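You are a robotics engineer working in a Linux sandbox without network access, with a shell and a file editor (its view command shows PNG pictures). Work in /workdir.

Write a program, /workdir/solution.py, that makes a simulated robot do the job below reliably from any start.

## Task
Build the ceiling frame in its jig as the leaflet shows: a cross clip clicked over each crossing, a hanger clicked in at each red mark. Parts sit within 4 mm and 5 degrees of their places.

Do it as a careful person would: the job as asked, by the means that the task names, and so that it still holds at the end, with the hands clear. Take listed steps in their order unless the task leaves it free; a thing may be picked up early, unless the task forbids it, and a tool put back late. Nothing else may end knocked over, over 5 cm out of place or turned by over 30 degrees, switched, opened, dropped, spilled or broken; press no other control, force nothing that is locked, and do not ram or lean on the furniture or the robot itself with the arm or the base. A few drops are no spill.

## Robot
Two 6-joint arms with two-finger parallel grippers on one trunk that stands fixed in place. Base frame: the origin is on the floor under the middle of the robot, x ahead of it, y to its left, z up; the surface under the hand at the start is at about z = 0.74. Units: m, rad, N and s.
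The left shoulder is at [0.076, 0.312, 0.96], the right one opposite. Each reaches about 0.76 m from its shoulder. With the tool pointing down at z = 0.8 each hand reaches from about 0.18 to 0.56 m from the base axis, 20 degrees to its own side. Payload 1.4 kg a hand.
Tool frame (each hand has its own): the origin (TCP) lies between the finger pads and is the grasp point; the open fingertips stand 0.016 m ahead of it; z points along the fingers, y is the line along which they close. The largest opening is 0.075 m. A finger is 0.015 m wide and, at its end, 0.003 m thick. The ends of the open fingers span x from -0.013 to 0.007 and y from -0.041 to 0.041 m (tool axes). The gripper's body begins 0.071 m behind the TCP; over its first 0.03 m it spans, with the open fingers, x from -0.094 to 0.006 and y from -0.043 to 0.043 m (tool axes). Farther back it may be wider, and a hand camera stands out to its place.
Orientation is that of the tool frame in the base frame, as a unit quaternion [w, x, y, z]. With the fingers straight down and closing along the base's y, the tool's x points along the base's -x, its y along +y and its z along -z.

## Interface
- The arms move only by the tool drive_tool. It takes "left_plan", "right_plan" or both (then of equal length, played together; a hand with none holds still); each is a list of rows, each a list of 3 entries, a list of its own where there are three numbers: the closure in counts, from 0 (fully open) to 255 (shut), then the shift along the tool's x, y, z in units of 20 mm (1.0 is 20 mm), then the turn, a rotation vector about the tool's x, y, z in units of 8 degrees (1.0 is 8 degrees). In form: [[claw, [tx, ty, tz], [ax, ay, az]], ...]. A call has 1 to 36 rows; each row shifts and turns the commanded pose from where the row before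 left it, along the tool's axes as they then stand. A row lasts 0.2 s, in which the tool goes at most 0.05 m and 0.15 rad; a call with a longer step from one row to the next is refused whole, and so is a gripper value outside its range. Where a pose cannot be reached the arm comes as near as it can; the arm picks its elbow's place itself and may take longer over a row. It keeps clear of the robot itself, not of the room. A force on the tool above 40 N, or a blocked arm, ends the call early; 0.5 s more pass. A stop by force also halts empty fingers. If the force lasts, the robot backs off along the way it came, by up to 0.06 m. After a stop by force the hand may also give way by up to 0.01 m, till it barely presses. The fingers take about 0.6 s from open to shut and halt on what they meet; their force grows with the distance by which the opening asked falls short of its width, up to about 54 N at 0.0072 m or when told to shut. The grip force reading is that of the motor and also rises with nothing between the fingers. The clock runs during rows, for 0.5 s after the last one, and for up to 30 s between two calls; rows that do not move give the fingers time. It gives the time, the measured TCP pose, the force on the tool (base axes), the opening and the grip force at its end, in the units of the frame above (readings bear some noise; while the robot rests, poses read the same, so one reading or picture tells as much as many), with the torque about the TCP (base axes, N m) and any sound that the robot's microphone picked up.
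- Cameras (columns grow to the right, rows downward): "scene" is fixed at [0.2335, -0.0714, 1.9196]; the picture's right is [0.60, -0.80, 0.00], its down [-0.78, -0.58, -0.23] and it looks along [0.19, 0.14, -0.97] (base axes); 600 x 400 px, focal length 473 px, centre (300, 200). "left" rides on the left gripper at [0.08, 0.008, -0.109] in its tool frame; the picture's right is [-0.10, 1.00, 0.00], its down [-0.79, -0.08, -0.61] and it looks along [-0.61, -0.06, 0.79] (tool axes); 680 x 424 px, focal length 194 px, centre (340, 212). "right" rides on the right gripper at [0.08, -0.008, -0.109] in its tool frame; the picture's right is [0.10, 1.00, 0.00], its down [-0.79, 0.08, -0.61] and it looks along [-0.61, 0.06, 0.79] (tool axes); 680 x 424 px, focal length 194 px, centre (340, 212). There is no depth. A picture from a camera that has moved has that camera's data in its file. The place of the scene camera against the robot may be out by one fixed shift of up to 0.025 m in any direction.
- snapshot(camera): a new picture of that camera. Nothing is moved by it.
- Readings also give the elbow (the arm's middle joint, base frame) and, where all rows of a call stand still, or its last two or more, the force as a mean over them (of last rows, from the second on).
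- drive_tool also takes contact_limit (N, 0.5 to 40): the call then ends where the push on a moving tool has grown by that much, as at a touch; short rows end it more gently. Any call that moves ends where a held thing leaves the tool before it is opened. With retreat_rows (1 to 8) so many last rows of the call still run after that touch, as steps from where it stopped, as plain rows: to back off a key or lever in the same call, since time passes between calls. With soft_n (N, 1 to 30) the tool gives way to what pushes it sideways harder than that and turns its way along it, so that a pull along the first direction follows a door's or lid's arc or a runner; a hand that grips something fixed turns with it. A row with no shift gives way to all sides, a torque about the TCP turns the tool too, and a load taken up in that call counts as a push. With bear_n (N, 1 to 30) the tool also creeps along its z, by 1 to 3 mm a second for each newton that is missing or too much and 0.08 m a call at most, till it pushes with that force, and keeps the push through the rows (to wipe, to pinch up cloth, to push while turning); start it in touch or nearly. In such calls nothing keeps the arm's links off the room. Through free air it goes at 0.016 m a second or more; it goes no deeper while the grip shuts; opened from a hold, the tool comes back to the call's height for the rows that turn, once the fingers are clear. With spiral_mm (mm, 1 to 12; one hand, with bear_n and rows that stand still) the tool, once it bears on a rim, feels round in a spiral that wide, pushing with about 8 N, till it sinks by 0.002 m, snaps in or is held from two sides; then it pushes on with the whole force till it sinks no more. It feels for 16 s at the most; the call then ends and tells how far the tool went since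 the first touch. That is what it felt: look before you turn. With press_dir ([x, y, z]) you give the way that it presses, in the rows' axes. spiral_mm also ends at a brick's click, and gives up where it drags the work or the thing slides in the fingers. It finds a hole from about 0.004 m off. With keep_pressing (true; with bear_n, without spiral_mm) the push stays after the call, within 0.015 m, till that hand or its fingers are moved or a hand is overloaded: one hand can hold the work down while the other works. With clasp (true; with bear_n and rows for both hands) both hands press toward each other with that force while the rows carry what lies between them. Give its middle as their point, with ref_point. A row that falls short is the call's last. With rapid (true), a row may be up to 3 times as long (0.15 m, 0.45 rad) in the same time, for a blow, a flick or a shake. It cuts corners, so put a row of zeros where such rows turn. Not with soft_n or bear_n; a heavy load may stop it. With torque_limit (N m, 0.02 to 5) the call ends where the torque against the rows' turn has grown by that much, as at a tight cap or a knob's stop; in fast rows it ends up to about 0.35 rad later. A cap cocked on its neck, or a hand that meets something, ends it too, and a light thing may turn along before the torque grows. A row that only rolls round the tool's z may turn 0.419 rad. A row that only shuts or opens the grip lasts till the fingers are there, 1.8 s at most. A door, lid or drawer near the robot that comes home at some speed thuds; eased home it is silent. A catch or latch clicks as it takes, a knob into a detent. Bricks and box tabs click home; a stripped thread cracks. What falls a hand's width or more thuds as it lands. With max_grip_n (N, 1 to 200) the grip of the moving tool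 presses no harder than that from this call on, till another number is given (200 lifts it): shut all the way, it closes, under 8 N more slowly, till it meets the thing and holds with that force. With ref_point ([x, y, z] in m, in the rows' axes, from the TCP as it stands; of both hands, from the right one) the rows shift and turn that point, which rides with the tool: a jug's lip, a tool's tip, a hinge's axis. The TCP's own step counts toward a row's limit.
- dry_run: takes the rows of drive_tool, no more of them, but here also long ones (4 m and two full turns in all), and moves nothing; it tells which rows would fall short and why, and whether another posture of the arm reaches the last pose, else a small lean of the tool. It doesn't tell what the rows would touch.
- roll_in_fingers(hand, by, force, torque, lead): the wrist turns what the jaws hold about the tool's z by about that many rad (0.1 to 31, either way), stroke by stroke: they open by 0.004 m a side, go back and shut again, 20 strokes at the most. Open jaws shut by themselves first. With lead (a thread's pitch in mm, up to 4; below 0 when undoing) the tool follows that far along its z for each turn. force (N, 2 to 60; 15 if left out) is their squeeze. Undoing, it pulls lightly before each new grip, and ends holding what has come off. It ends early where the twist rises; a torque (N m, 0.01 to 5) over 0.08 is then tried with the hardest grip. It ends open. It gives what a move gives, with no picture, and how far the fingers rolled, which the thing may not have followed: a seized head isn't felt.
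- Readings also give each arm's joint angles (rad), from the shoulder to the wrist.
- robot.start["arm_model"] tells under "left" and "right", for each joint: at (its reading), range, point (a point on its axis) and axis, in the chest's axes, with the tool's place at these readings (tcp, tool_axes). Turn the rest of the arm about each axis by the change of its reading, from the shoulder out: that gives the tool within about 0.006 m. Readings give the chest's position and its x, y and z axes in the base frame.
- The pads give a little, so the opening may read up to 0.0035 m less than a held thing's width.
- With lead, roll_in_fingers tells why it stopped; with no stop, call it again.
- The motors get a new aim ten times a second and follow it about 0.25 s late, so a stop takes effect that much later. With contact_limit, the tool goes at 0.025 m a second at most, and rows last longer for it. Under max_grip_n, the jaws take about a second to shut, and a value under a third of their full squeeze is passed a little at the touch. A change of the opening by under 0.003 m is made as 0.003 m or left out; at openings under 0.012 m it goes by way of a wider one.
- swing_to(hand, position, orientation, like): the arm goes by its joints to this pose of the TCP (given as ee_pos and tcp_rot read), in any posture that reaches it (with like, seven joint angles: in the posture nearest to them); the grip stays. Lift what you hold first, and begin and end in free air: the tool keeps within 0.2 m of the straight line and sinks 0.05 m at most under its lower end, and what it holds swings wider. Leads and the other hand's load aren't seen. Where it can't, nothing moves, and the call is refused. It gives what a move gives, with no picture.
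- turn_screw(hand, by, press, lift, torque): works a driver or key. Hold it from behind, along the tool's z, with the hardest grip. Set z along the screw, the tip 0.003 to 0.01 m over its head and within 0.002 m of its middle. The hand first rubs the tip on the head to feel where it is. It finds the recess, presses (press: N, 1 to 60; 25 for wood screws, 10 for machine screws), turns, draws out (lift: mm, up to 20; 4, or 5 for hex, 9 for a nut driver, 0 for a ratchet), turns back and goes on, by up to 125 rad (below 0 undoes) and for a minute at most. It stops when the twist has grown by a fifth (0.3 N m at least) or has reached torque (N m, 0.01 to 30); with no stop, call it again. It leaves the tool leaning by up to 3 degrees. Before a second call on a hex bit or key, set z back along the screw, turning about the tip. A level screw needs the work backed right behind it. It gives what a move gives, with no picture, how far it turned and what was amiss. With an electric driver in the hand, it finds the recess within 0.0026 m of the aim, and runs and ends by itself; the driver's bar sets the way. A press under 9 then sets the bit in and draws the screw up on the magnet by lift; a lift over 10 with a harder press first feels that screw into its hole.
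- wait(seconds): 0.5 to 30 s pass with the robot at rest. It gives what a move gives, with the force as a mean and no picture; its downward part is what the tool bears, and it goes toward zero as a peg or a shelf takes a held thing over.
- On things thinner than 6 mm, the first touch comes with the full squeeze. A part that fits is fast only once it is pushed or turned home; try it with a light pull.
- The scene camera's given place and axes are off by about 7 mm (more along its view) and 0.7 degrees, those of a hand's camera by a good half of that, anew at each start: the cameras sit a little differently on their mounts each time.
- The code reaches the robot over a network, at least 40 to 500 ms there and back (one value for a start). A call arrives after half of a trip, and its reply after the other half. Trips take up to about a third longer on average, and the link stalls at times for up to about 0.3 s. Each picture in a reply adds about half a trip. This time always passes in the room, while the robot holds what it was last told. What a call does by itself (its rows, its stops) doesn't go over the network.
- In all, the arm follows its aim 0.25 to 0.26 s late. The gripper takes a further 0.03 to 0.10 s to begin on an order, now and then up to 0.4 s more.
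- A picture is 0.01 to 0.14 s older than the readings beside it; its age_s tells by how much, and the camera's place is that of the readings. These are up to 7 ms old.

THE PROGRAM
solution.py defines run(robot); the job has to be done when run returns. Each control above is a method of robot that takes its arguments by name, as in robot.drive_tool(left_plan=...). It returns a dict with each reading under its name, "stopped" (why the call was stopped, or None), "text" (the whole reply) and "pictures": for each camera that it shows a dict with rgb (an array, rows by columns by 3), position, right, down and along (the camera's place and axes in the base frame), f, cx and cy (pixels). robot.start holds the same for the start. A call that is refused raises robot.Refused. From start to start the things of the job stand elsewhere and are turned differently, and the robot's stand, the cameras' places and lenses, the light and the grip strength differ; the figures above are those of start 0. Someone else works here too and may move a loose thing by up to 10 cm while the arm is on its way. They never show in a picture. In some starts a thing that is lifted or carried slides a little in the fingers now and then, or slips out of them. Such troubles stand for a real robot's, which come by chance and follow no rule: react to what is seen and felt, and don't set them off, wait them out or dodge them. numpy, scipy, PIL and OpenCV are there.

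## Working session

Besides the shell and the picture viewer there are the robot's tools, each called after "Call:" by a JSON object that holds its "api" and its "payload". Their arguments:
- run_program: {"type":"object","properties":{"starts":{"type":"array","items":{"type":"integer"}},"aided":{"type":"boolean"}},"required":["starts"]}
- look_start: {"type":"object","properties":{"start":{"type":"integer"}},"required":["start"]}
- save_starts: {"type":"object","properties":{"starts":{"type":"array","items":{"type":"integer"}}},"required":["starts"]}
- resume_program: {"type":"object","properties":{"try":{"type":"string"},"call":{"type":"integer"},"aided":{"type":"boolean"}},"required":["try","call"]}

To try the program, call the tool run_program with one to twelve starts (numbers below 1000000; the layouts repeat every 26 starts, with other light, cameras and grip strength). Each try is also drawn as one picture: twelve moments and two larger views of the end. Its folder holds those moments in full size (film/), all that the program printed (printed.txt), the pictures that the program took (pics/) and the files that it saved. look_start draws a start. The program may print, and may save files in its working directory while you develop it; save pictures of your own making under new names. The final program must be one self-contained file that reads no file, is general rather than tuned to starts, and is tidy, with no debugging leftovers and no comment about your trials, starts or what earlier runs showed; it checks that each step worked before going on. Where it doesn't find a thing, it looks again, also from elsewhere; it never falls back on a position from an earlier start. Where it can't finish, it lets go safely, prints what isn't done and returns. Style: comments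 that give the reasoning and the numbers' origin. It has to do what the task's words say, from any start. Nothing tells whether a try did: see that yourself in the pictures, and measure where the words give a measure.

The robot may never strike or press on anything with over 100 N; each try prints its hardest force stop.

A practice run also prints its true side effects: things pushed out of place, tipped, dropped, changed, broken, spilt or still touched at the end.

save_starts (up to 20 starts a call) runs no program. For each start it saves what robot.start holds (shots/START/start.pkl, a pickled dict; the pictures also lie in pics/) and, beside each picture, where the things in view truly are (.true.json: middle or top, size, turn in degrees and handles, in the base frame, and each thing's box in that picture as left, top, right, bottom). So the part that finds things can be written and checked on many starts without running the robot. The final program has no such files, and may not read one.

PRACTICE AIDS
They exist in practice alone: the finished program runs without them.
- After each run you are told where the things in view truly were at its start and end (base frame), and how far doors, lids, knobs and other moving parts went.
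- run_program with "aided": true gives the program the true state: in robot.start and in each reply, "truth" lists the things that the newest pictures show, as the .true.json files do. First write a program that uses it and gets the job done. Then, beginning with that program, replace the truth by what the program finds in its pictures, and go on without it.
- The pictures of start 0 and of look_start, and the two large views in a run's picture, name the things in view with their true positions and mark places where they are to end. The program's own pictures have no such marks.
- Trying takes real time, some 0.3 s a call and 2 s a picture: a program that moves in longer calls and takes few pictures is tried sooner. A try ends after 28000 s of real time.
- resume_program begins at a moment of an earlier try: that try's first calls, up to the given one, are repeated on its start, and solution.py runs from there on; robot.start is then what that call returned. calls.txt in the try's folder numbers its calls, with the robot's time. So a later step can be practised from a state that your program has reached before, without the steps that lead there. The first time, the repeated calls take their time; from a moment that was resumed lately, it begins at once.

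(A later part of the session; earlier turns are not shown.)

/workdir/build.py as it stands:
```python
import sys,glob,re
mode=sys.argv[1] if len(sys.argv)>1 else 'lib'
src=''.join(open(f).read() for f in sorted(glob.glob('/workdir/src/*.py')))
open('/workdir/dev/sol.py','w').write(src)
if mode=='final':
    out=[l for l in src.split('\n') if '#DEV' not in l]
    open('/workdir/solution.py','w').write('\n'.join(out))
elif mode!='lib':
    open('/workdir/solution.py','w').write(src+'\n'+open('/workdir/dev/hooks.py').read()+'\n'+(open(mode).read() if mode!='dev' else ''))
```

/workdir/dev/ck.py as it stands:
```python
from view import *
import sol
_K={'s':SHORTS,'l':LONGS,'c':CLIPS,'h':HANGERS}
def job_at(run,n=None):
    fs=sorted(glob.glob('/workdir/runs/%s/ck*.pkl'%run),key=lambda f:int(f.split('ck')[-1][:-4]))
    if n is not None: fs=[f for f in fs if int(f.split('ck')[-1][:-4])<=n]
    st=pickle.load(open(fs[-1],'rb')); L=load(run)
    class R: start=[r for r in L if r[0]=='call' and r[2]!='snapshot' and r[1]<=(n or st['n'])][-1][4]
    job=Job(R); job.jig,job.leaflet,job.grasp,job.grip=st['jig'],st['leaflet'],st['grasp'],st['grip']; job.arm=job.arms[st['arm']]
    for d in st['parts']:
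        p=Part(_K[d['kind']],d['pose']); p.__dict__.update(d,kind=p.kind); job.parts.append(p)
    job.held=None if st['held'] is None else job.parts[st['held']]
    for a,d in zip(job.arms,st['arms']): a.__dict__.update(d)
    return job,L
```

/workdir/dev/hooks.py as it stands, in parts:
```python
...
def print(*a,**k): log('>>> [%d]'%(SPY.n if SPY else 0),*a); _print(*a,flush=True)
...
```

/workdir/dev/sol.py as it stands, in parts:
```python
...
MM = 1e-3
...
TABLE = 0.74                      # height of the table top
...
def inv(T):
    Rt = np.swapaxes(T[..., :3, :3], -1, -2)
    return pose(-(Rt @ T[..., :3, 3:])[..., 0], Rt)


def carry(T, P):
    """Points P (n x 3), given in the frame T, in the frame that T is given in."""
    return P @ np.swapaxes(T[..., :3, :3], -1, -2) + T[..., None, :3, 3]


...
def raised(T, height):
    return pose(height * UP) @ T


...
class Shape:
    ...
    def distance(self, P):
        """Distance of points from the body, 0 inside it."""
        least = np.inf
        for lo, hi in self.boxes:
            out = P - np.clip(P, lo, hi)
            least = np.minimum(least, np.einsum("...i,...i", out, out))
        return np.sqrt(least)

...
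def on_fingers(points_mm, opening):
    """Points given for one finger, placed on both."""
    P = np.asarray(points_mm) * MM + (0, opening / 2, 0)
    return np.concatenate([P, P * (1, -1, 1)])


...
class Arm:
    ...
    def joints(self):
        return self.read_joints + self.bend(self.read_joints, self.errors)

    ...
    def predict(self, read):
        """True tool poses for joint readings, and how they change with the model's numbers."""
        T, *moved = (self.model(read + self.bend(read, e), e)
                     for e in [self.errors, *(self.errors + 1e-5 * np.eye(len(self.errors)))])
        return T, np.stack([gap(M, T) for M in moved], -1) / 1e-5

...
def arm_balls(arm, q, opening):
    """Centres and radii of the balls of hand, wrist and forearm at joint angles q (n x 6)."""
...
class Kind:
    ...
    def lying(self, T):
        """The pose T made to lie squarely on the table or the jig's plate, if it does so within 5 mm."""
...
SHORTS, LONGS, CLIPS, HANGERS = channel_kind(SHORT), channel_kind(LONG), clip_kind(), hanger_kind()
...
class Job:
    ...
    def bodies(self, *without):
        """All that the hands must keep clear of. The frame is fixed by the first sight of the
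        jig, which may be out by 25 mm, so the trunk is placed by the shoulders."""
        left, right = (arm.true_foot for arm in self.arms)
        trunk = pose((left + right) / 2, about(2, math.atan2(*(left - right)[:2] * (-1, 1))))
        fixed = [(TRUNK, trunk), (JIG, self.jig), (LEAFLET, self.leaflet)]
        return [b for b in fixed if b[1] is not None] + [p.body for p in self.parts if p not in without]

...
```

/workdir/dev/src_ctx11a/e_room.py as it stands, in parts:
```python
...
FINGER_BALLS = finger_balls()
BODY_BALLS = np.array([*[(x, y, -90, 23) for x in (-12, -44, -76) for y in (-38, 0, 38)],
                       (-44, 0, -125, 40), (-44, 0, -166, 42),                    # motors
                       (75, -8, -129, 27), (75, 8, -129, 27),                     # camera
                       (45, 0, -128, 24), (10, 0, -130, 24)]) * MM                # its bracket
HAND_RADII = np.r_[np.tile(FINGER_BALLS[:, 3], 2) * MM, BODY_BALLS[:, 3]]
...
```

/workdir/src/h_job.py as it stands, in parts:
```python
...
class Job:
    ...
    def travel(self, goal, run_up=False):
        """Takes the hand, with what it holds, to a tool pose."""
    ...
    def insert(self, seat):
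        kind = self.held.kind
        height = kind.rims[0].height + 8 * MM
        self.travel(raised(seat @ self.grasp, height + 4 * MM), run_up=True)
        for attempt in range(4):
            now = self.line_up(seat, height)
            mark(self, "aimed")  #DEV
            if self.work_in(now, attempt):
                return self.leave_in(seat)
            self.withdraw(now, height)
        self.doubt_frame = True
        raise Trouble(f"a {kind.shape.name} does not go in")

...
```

```bash
cd /workdir/dev && export OMP_NUM_THREADS=1 OPENBLAS_NUM_THREADS=1 && cat > t_tip.py <<'E'
from ck import *
np.set_printoptions(linewidth=220,suppress=True,precision=1)
job,L=job_at('025_start124',798); calls={r[1]:r for r in L if r[0]=='call'}; arm=job.arms[1]; arm.trim=np.eye(4)
pics={r[1]:r for r in L if r[0]=='pic'}
claw=lambda n: calls[n][3].get('right_plan',[[None]])[0][0]
for pid in (649,666,676,723,741,804,814,823,832,841,850,861,878):
    fits=[r for r in L if r[0]=='fit' and r[1]==pid]; n=pid+1
    while claw(n+1)==claw(n): n+=1
    job.link.state=calls[n][4]; rq=pics[pid][7]
    M0=arm.predict(rq)[0]; M1=arm.predict(arm.read_joints)[0]
    tip=lambda T:(carry(T,on_fingers(FINGER_BALLS[:,:3],.036))[:,2]-HAND_RADII[:-len(BODY_BALLS)]).min()*1000-TABLE*1000
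    out=['model %.1f'%tip(M1)]
    for f in fits:
        if f[2]=='jig': out.append('jig(%.2f,%.2f) %.1f'%(f[8],f[9],tip(job.jig@inv(f[7])@f[3]@inv(M0)@M1)))
        elif f[2]=='hanger' and HANGERS.lying(f[7]) is not None: out.append('hanger %.1f'%tip(HANGERS.lying(f[7])@inv(f[7])@f[3]@inv(M0)@M1))
    print(pid,n,out,np.array(calls[n][4]['right_force']),'x.up %.2f'%M1[2,0],calls[n+1][4].get('right_opening'))
E
python t_tip.py; sed -n 1,40p ../src/e_room.py
```

```text
649 650 ['model 6.2', 'jig(0.67,0.17) 4.3', 'hanger 4.2'] [0.2 0.3 0.3] x.up 0.10 0.011
666 673 ['model 42.1', 'jig(0.78,0.01) 40.5', 'hanger 41.0'] [ 1.4 -0.1  1.5] x.up 0.60 None
676 678 ['model 3.5', 'jig(0.67,0.07) 0.8', 'hanger 1.9'] [0.  0.6 0.4] x.up 0.60 0.0111
723 724 ['model 1.4', 'jig(0.00,0.00) 0.8', 'hanger 0.6'] [-4.9  1.4  0.6] x.up -0.42 0.0112
741 742 ['model 5.6', 'jig(0.65,0.14) 4.6', 'hanger 4.7'] [-3.   1.4  0.9] x.up 0.58 0.0112
804 806 ['model 15.4', 'jig(0.76,0.08) 13.9', 'hanger 13.8'] [0.8 2.  5.9] x.up 0.49 0.0323
814 815 ['model 15.9', 'jig(0.76,0.09) 13.5', 'hanger 14.3'] [1.8 3.1 6.4] x.up 0.49 0.0325
823 829 ['model 46.0', 'jig(0.77,0.12) 44.3', 'hanger 44.9'] [ 0.  -0.9 -0.1] x.up 0.48 None
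832 833 ['model 16.1', 'jig(0.77,0.08) 13.7', 'hanger 14.2'] [0.  1.5 6.9] x.up 0.50 0.0326
841 847 ['model 49.7', 'jig(0.73,0.12) 47.1', 'hanger 47.2'] [-0.4 -0.1  0.1] x.up 0.14 None
850 851 ['model 2.7', 'jig(0.62,0.07) 2.3', 'hanger 3.6'] [ 1.3 -0.1  0.7] x.up 0.14 0.0323
861 862 ['model 2.9', 'jig(0.76,0.09) 2.7', 'hanger 3.1'] [-0.3  0.3  0.3] x.up -0.16 0.0111
878 879 ['model 4.1', 'jig(0.76,0.12) 4.6', 'hanger 4.0'] [ 0.1 -0.4  0.6] x.up -0.58 0.0111


# ---------------------------------------------------------------------------------------------
# Keeping clear: the hand is a cloud of balls, everything else is boxes.
# ---------------------------------------------------------------------------------------------

def finger_balls():
    """(x, y, z, radius) in mm, row by row up the finger; higher balls include a margin."""
    balls = []
    for z, back, front, radius in ((14.3, -2, 1, 1.5), (11, -6, 5, 1.5), (7, -10.5, 5, 1.5), (2, -14, 5, 1.8),
                                   (-4, -18, 4.5, 2.3), (-10, -22, 4, 3), (-17, -25, 3, 4),
                                   (-26, -30, 2, 6), (-38, -40, 0, 9), (-55, -65, -3, 14)):
        count = 1 + math.ceil((front - back) / max(6, 1.8 * radius))
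        balls += [(x, radius, z, radius) for x in np.linspace(back, front, count)]
    return np.array(balls)


FINGER_BALLS = finger_balls()
BODY_BALLS = np.array([*[(x, y, -90, 23) for x in (-12, -44, -76) for y in (-38, 0, 38)],
                       (-44, 0, -125, 40), (-44, 0, -166, 42),                    # motors
                       (75, -8, -129, 27), (75, 8, -129, 27),                     # camera
                       (45, 0, -128, 24), (10, 0, -130, 24)]) * MM                # its bracket
HAND_RADII = np.r_[np.tile(FINGER_BALLS[:, 3], 2) * MM, BODY_BALLS[:, 3]]


def rooms(P, radii, bodies, floor=TABLE):
    """For each row of balls, the least distance from the floor and from each body (up to 40 mm)."""
    radii = np.broadcast_to(radii, P.shape[1])
    least = np.full((len(P), 1 + len(bodies)), 0.04)
    lo, hi = (P.swapaxes(1, 2) - radii).min(2), (P.swapaxes(1, 2) + radii).max(2)
    least[:, 0] = lo[:, 2] - floor
    for k, (shape, T) in enumerate(bodies, 1):
        middle, half = carry(T, shape.middle[None]), np.abs(T[:3, :3]) @ (shape.hi - shape.middle) + 0.04
        rows = np.nonzero(((lo < middle + half) & (hi > middle - half)).all(1))[0]
        if len(rows):
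            Q = carry(inv(T), P[rows])
            out = np.abs(Q - shape.middle) - (shape.hi - shape.middle)
            row, ball = np.nonzero(np.maximum(np.maximum(out[..., 0], out[..., 1]), out[..., 2]) < radii + 0.04)
            np.minimum.at(least[:, k], rows[row], shape.distance(Q[row, ball]) - radii[ball])
    return np.minimum(least, 0.04)
```

```bash
cd /workdir/dev && export OMP_NUM_THREADS=1 OPENBLAS_NUM_THREADS=1 && cat > t_tip2.py <<'E'
from ck import *
np.set_printoptions(linewidth=220,suppress=True,precision=1)
for n0,ns in ((661,(667,668)),(798,(806,815,824,833,842,851))):
  job,L=job_at('025_start124',n0); calls={r[1]:r for r in L if r[0]=='call'}; arm=job.arms[1]; arm.trim=np.eye(4)
  for n in ns:
    job.link.state=calls[n][4]; C,R=arm_balls(arm,arm.joints[None],.036); C=C[0]; T=arm.tool
    out=[]
    for shape,P in job.bodies():
        d=shape.distance(carry(inv(P),C))-R; k=d.argmin()
        if d[k]<.03: out.append((shape.name[:5],round(d[k]*1000),(carry(inv(T),C[k][None])[0]*1000).round().tolist()))
    k=(C[:,2]-R).argmin(); kb=len(C)-4-len(BODY_BALLS); lo=(C[kb:,2]-R[kb:]).min()
    print(n,np.array(calls[n][4]['right_force']),'tip %.0f body %.0f'%((C[k,2]-R[k]-TABLE)*1000,(lo-TABLE)*1000),out)
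E
python t_tip2.py; ls ../runs/025_start124/film
```

```text
667 [0.8 1.5 1.7] tip 8 body 16 [('hange', 9, [1.0, 20.0, 14.0])]
668 [0.5 4.3 6.1] tip 7 body 15 [('hange', 8, [1.0, 19.0, 14.0])]
806 [0.8 2.  5.9] tip 15 body 49 [('jig', 9, [-65.0, 32.0, -55.0]), ('long ', 9, [-76.0, -0.0, -90.0]), ('long ', 19, [-76.0, 38.0, -90.0]), ('short', 27, [-76.0, 38.0, -90.0]), ('clip', 29, [-76.0, -0.0, -90.0]), ('clip', 28, [-76.0, 38.0, -90.0]), ('hange', 10, [1.0, 19.0, 14.0])]
815 [1.8 3.1 6.4] tip 16 body 49 [('jig', 9, [-65.0, 32.0, -55.0]), ('long ', 9, [-76.0, 0.0, -90.0]), ('long ', 18, [-76.0, 38.0, -90.0]), ('short', 27, [-76.0, 38.0, -90.0]), ('clip', 30, [-76.0, 0.0, -90.0]), ('clip', 28, [-76.0, 38.0, -90.0]), ('hange', 11, [1.0, 20.0, 14.0])]
824 [0.1 2.7 5.6] tip 11 body 58 [('jig', 8, [-65.0, -32.0, -55.0]), ('long ', 12, [-76.0, 0.0, -90.0]), ('long ', 26, [-65.0, 32.0, -55.0]), ('short', 26, [-65.0, 32.0, -55.0]), ('clip', 21, [-76.0, 0.0, -90.0]), ('hange', 11, [1.0, 20.0, 14.0])]
833 [0.  1.5 6.9] tip 16 body 48 [('jig', 9, [-76.0, 0.0, -90.0]), ('long ', 8, [-76.0, 0.0, -90.0]), ('long ', 19, [-76.0, 38.0, -90.0]), ('short', 27, [-76.0, 38.0, -90.0]), ('clip', 29, [-76.0, 0.0, -90.0]), ('clip', 28, [-76.0, 38.0, -90.0]), ('hange', 10, [1.0, 19.0, 14.0])]
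842 [1.8 1.1 4.8] tip 12 body 59 [('jig', 8, [-65.0, -32.0, -55.0]), ('long ', 12, [-76.0, 0.0, -90.0]), ('long ', 27, [-65.0, 32.0, -55.0]), ('short', 26, [-65.0, 32.0, -55.0]), ('clip', 21, [-76.0, 0.0, -90.0]), ('hange', 10, [1.0, 20.0, 14.0])]
851 [ 1.3 -0.1  0.7] tip 3 body 74 [('hange', 4, [-30.0, -24.0, -26.0])]
00_0s.png
01_48s.png
02_84s.png
03_178s.png
04_291s.png
05_408s.png
06_631s.png
07_826s.png
08_1021s.png
09_1259s.png
10_1470s.png
11_1735s.png
```

```bash
cd /workdir && cp -r src dev/src_ctx12a && python - <<'E'
p='src/e_room.py'; s=open(p).read()
old="""                       (-44, 0, -125, 40), (-44, 0, -166, 42),                    # motors
"""
new="""                       *[(-90, y, -75, 6) for y in range(-39, 40, 13)],           # its rear edge
                       (-44, 0, -125, 40), (-44, 0, -166, 42),                    # motors
"""
assert old in s; s=s.replace(old,new)
old="""BODY_BALLS = np.array([*[(x, y, -90, 23) for x in (-12, -44, -76) for y in (-38, 0, 38)],
"""
new="""BODY_BALLS = np.array([*[(x, y, -90, 23) for x in (-12, -44, -76) for y in (-38, 0, 38)],   # the task's box
"""
assert old in s; s=s.replace(old,new)
open(p,'w').write(s)
p='src/h_job.py'; s=open(p).read()
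old="""        self.travel(raised(seat @ self.grasp, height + 4 * MM), run_up=True)
"""
new="""        # A channel comes in higher: 5 degrees of error in the wrist let its end hang 15 mm low.
        self.travel(raised(seat @ self.grasp, height + (4 if kind.snaps else 19) * MM), run_up=True)
"""
assert old in s; s=s.replace(old,new); open(p,'w').write(s)
E
python build.py dev; nproc; cd dev; export OMP_NUM_THREADS=1 OPENBLAS_NUM_THREADS=1; N=$(nproc); [ $N -gt 6 ] && N=6; seq 0 25 | timeout 570 xargs -P $N -n 3 python t_plan.py > /tmp/plan.txt 2>&1; grep -v ^import /tmp/plan.txt | sort -n | awk '{printf "%s n=%s steps=%s flags=", $1, $(NF>0?4:1), $6; for(i=1;i<=NF;i++) if($i ~ /!!|NOWAY|RAKE|\[2\]/) printf "%s ", $i; print ""}'; grep ^import /tmp/plan.txt | head -1
```

```text
2
0 n=15 steps=25 flags=
1 n=15 steps=24 flags=
2 n=15 steps=25 flags=
3 n=15 steps=19 flags=
4 n=15 steps=26 flags=
5 n=15 steps=26 flags=
6 n=15 steps=23 flags=RAKEl32:[0.6 
7 n=15 steps=21 flags=
8 n=15 steps=23 flags=
9 n=15 steps=21 flags=
10 n=15 steps=26 flags=RAKEr71:[ 
11 n=15 steps=25 flags=RAKEl44:[0.67 
12 n=15 steps=21 flags=
13 n=-0.03] steps=20s flags=
14 n=15 steps=23 flags=
15 n=15 steps=20 flags=
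16 n=15 steps=23 flags=
17 n=15 steps=23 flags=
18 n=15 steps=20 flags=
19 n=15 steps=22 flags=
20 n=-0.03] steps=27s flags=
21 n=15 steps=26 flags=
22 n=15 steps=19 flags=
import 2.1 [264, 256, 1272, 2374]
```

```bash
cd /workdir/dev; export OMP_NUM_THREADS=1 OPENBLAS_NUM_THREADS=1; grep -E "^(6|11|13|20) " /tmp/plan.txt | cut -c1-330; grep -h "^rake\|^picking short" ../runs/025_start110/dev.txt ../runs/025_start115/dev.txt; (python t_plan.py 23 24 & python t_plan.py 25; wait) | grep -v import | cut -c1-300
```

```text
6 [0.44 0.12] 15 27s 23 sL0>0 sL7>7 RAKEl32:[0.6  0.62][-0.12 -0.08] sL7>7 lR22>22 lR37>37 cL22>22 cR30>30 cL37>37 cL37>37 cL37*~37 cL0>0 cR45*~45 cL14>14 hR50~45 hL14>14[18] hR43~52 hL14>14 hR36~59 hR7>7[18] hR1_1 hL50~45[18] hL0>0[18]
11 [0.44 0.03] 15 37s 25 sL0>0 sL7>7 sL14>14 lR0>0 lR22>22 cL30>30 cR30*~30 cR0>0 cL37*~37 cL0>0 cL52*~52 cL0>0 cR45*~45 cR7>7 RAKEl44:[0.67 0.01][-0.06  0.12] cL30>30 hR43~52 hR14>14[18] hR28~67 hL7>7 hR28~67 hR0>0[18] hR46_46 hR43~52[18] hL0>0[18]
13 [ 0.39 -0.03] 15 20s 22 sL0>0 sL7>7 sL30>30 lR0>0 lR7>7 cL14>14 cL30>30 cR22*~22 cR7>7 cR30*~30 cR0>0 cR30*~30 cR7>7 cL37>37 hR0>0 hR50~45 hR14>14[18] hR54*~45 hR0>0 hR1_1 hR36~59 hR0>0[18]
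20 [ 0.44 -0.03] 15 27s 25 sL7>7 sL7>7 sL30>30 lR0>0 lR14>14 cL22>22 cL37>37 cR30*~30 cR14>14 cR37*~37 cR0>0 cR37*~37 cL7>7 cL45*~45 cL30>30 hR50~45 hR7>7[18] hR28~67[18] hL14>14[18] hR16_16 hR35~59 hR0>0[18] hR46_46 hR43~52[18] hL0>0[18]
picking short channel left [0.443, 0.455, 0.749] lean 0 [-40.   0.  12.] 47
picking short channel left [0.434, 0.386, 0.749] lean 8 [-60.   0.  12.] 47
rake short channel left [0.61 0.62 0.75] 30.73754104999611 [-0.1  -0.03  0.  ]
picking short channel left [0.552, 0.585, 0.749] lean 23 [-60.   0.  12.] 47
picking short channel left [0.516, 0.507, 0.749] lean 0 [40.  0. 12.] 47
picking short channel left [0.457, 0.273, 0.749] lean 8 [-60.   0.  12.] 47
picking short channel left [0.526, 0.36, 0.749] lean 8 [-60.   0.  12.] 47
picking short channel left [0.449, 0.273, 0.749] lean 15 [-60.   0.  12.] 47
25 [0.39 0.08] 15 22s 21 sL0>0 sL7>7 sL7>7 lR7>7 lR22>22 cL14>14 cL14>14 cL30>30 cL30>30 cR30*~30 cR22>22 cR37*~37 cL30>30 hR50~45 hR14>14[18] hR50~45 hL22>22 hR43~52 hR0>0[18] hR36~59 hR14>14[18]
23 [0.39 0.08] 15 24s 22 sL0>0 sL7>7 sL7>7 lR7>7 lR22>22 cL14>14 cR22>22 cL22>22 cL22*~22 cL0>0 cL37>37 cR30*~30 cL22>22 hR43~52[18] hL0>0 hR36~59 hR14>14[18] hR40*~59 hR0>0[18] hR1_1 hL36~59[18] hL0>0[18]
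24 [0.34 0.03] 15 18s 19 sL0>0 sL7>7 sL7>7 lR0>0 lR7>7 cL0>0 cL7>7 cL14>14 cR14>14 cR30>30 cL30>30 hR50~45 hR0>0[18] hR36~59 hL0>0[18] hR43~52 hR0>0 hR28~67 hR0>0[18]
```

```bash
cd /workdir && python build.py final && cp -r src dev/src_ctx12b && cp solution.py dev/final_026.py && wc -l solution.py && awk 'length>120{print FILENAME": "FNR}' solution.py; grep -nE "DEV|\blog\(|\bmark\(|status\(|open\(|pickle|truth|np\.load|imread|start [0-9]|trial|earlier run" solution.py; python -m pyflakes solution.py 2>&1 | head; python -c "
import ast,re
s=open('solution.py').read(); t=ast.parse(s)
names=[n.name for n in ast.walk(t) if isinstance(n,(ast.FunctionDef,ast.ClassDef))]+[x.id for n in t.body if isinstance(n,ast.Assign) for tg in n.targets for x in ast.walk(tg) if isinstance(x,ast.Name)]
print('unused:',[n for n in names if len(re.findall(r'\b'+n+r'\b',s))<2 and not n.startswith('__')])"; sed -n 1,32p solution.py; grep -n "def pass_rim" -A 32 solution.py
```

```text
2041 solution.py
287:        g = np.log(rgb.astype(np.float32) + 20)
python3.13: No module named pyflakes
unused: []
"""Builds the ceiling frame in its jig, in the leaflet's order: three short channels, two long
ones across them, a cross clip over each of the six crossings, and a hanger at each red mark.

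The arms' readings are out by degrees, so everything is measured with the hand cameras, against
the jig. The hands first survey the table. Then, part by part, a planner chooses hand and grip
(setting the part down for a new grip where one does not do); the part is picked up, measured in
the fingers, lined up over its seat by sight, worked in, and pressed until it is heard to snap.
Each of these steps is checked, and after a trouble the part is looked for and taken anew.
"""
import math

import cv2
import numpy as np
from scipy.spatial import ConvexHull, cKDTree
from scipy.spatial.distance import cdist
from scipy.spatial.transform import Rotation

MM = 1e-3
DEG = math.pi / 180
TABLE = 0.74                      # height of the table top
UP = np.array([0.0, 0.0, 1.0])
RNG = np.random.default_rng(0)


# ---------------------------------------------------------------------------------------------
# Poses: 4 x 4 matrices. Every helper also takes stacks of them.
# ---------------------------------------------------------------------------------------------

def rot(vec):
    return Rotation.from_rotvec(vec).as_matrix()


1826:    def pass_rim(self, seat, rim, corner):
1827-        """Works the part past a place where it has less play than the hand's aim is good for.
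1828-
1829-        It comes down off-centre with one edge dipped, so that this edge is sure to be inside,
1830-        and is pushed over until the edge meets the wall and the rest drops in. Twisting to and
1831-        fro breaks the friction meanwhile, and finds the one degree in which it fits."""
1832-        size = (self.held.kind.shape.hi - self.held.kind.shape.lo)[:2]
1833-        over, depth, tilted, twisted, down, pushed = SWEEP.T
1834-        options = []
1835-        for lead in np.roll([(1, 1), (-1, -1), (1, -1), (-1, 1)], -corner, 0) * (rim.reach > 0):
1836-            moves = np.c_[np.outer(over, lead * rim.reach), np.maximum(rim.height - depth * MM, 0),
1837-                          np.outer(tilted, (lead * rim.dip / size)[::-1] * (-1, 1)), twisted * rim.twist]
1838-            elbow = self.arm.backward(seat @ nudge(np.eye(4), moves) @ self.grasp)[:, 2].min()
1839-            options.append((min(elbow, LOWEST[2] + 0.15), lead, moves))
1840-        _, lead, moves = max(options, key=lambda option: option[0])   # the first corner within easy reach
1841-        forces = np.outer(down, -UP) + np.outer(pushed * rim.push, seat[:3, :2] @ lead)
1842-        # A stretched arm may lag so much that the dipped edge lands on the rim. It then comes down farther over.
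1843-        for farther in (0, 1.2, 2.4):
1844-            self.work(seat, moves[:DESCENT] - np.r_[farther * lead * rim.reach, np.zeros(4)], forces[:DESCENT])
1845-            if self.height_over(seat) < rim.height:
1846-                break
1847-        self.work(seat, moves[DESCENT:], forces[DESCENT:])
1848-        return self.height_over(seat) < rim.height - 2.5 * MM
1849-
1850-    def height_over(self, seat):
1851-        return (self.arm.tool @ inv(self.grasp) - seat)[2, 3]
1852-
1853-    def push_home(self, seat):
1854-        """Presses the part down, and if it snaps in, harder and harder until that is heard."""
1855-        snaps = self.held.kind.snaps
1856-        for force in (10, 15, 20, 24, 28) if snaps else ():
1857-            if not self.link.snapped:
1858-                self.press(seat, force)
```

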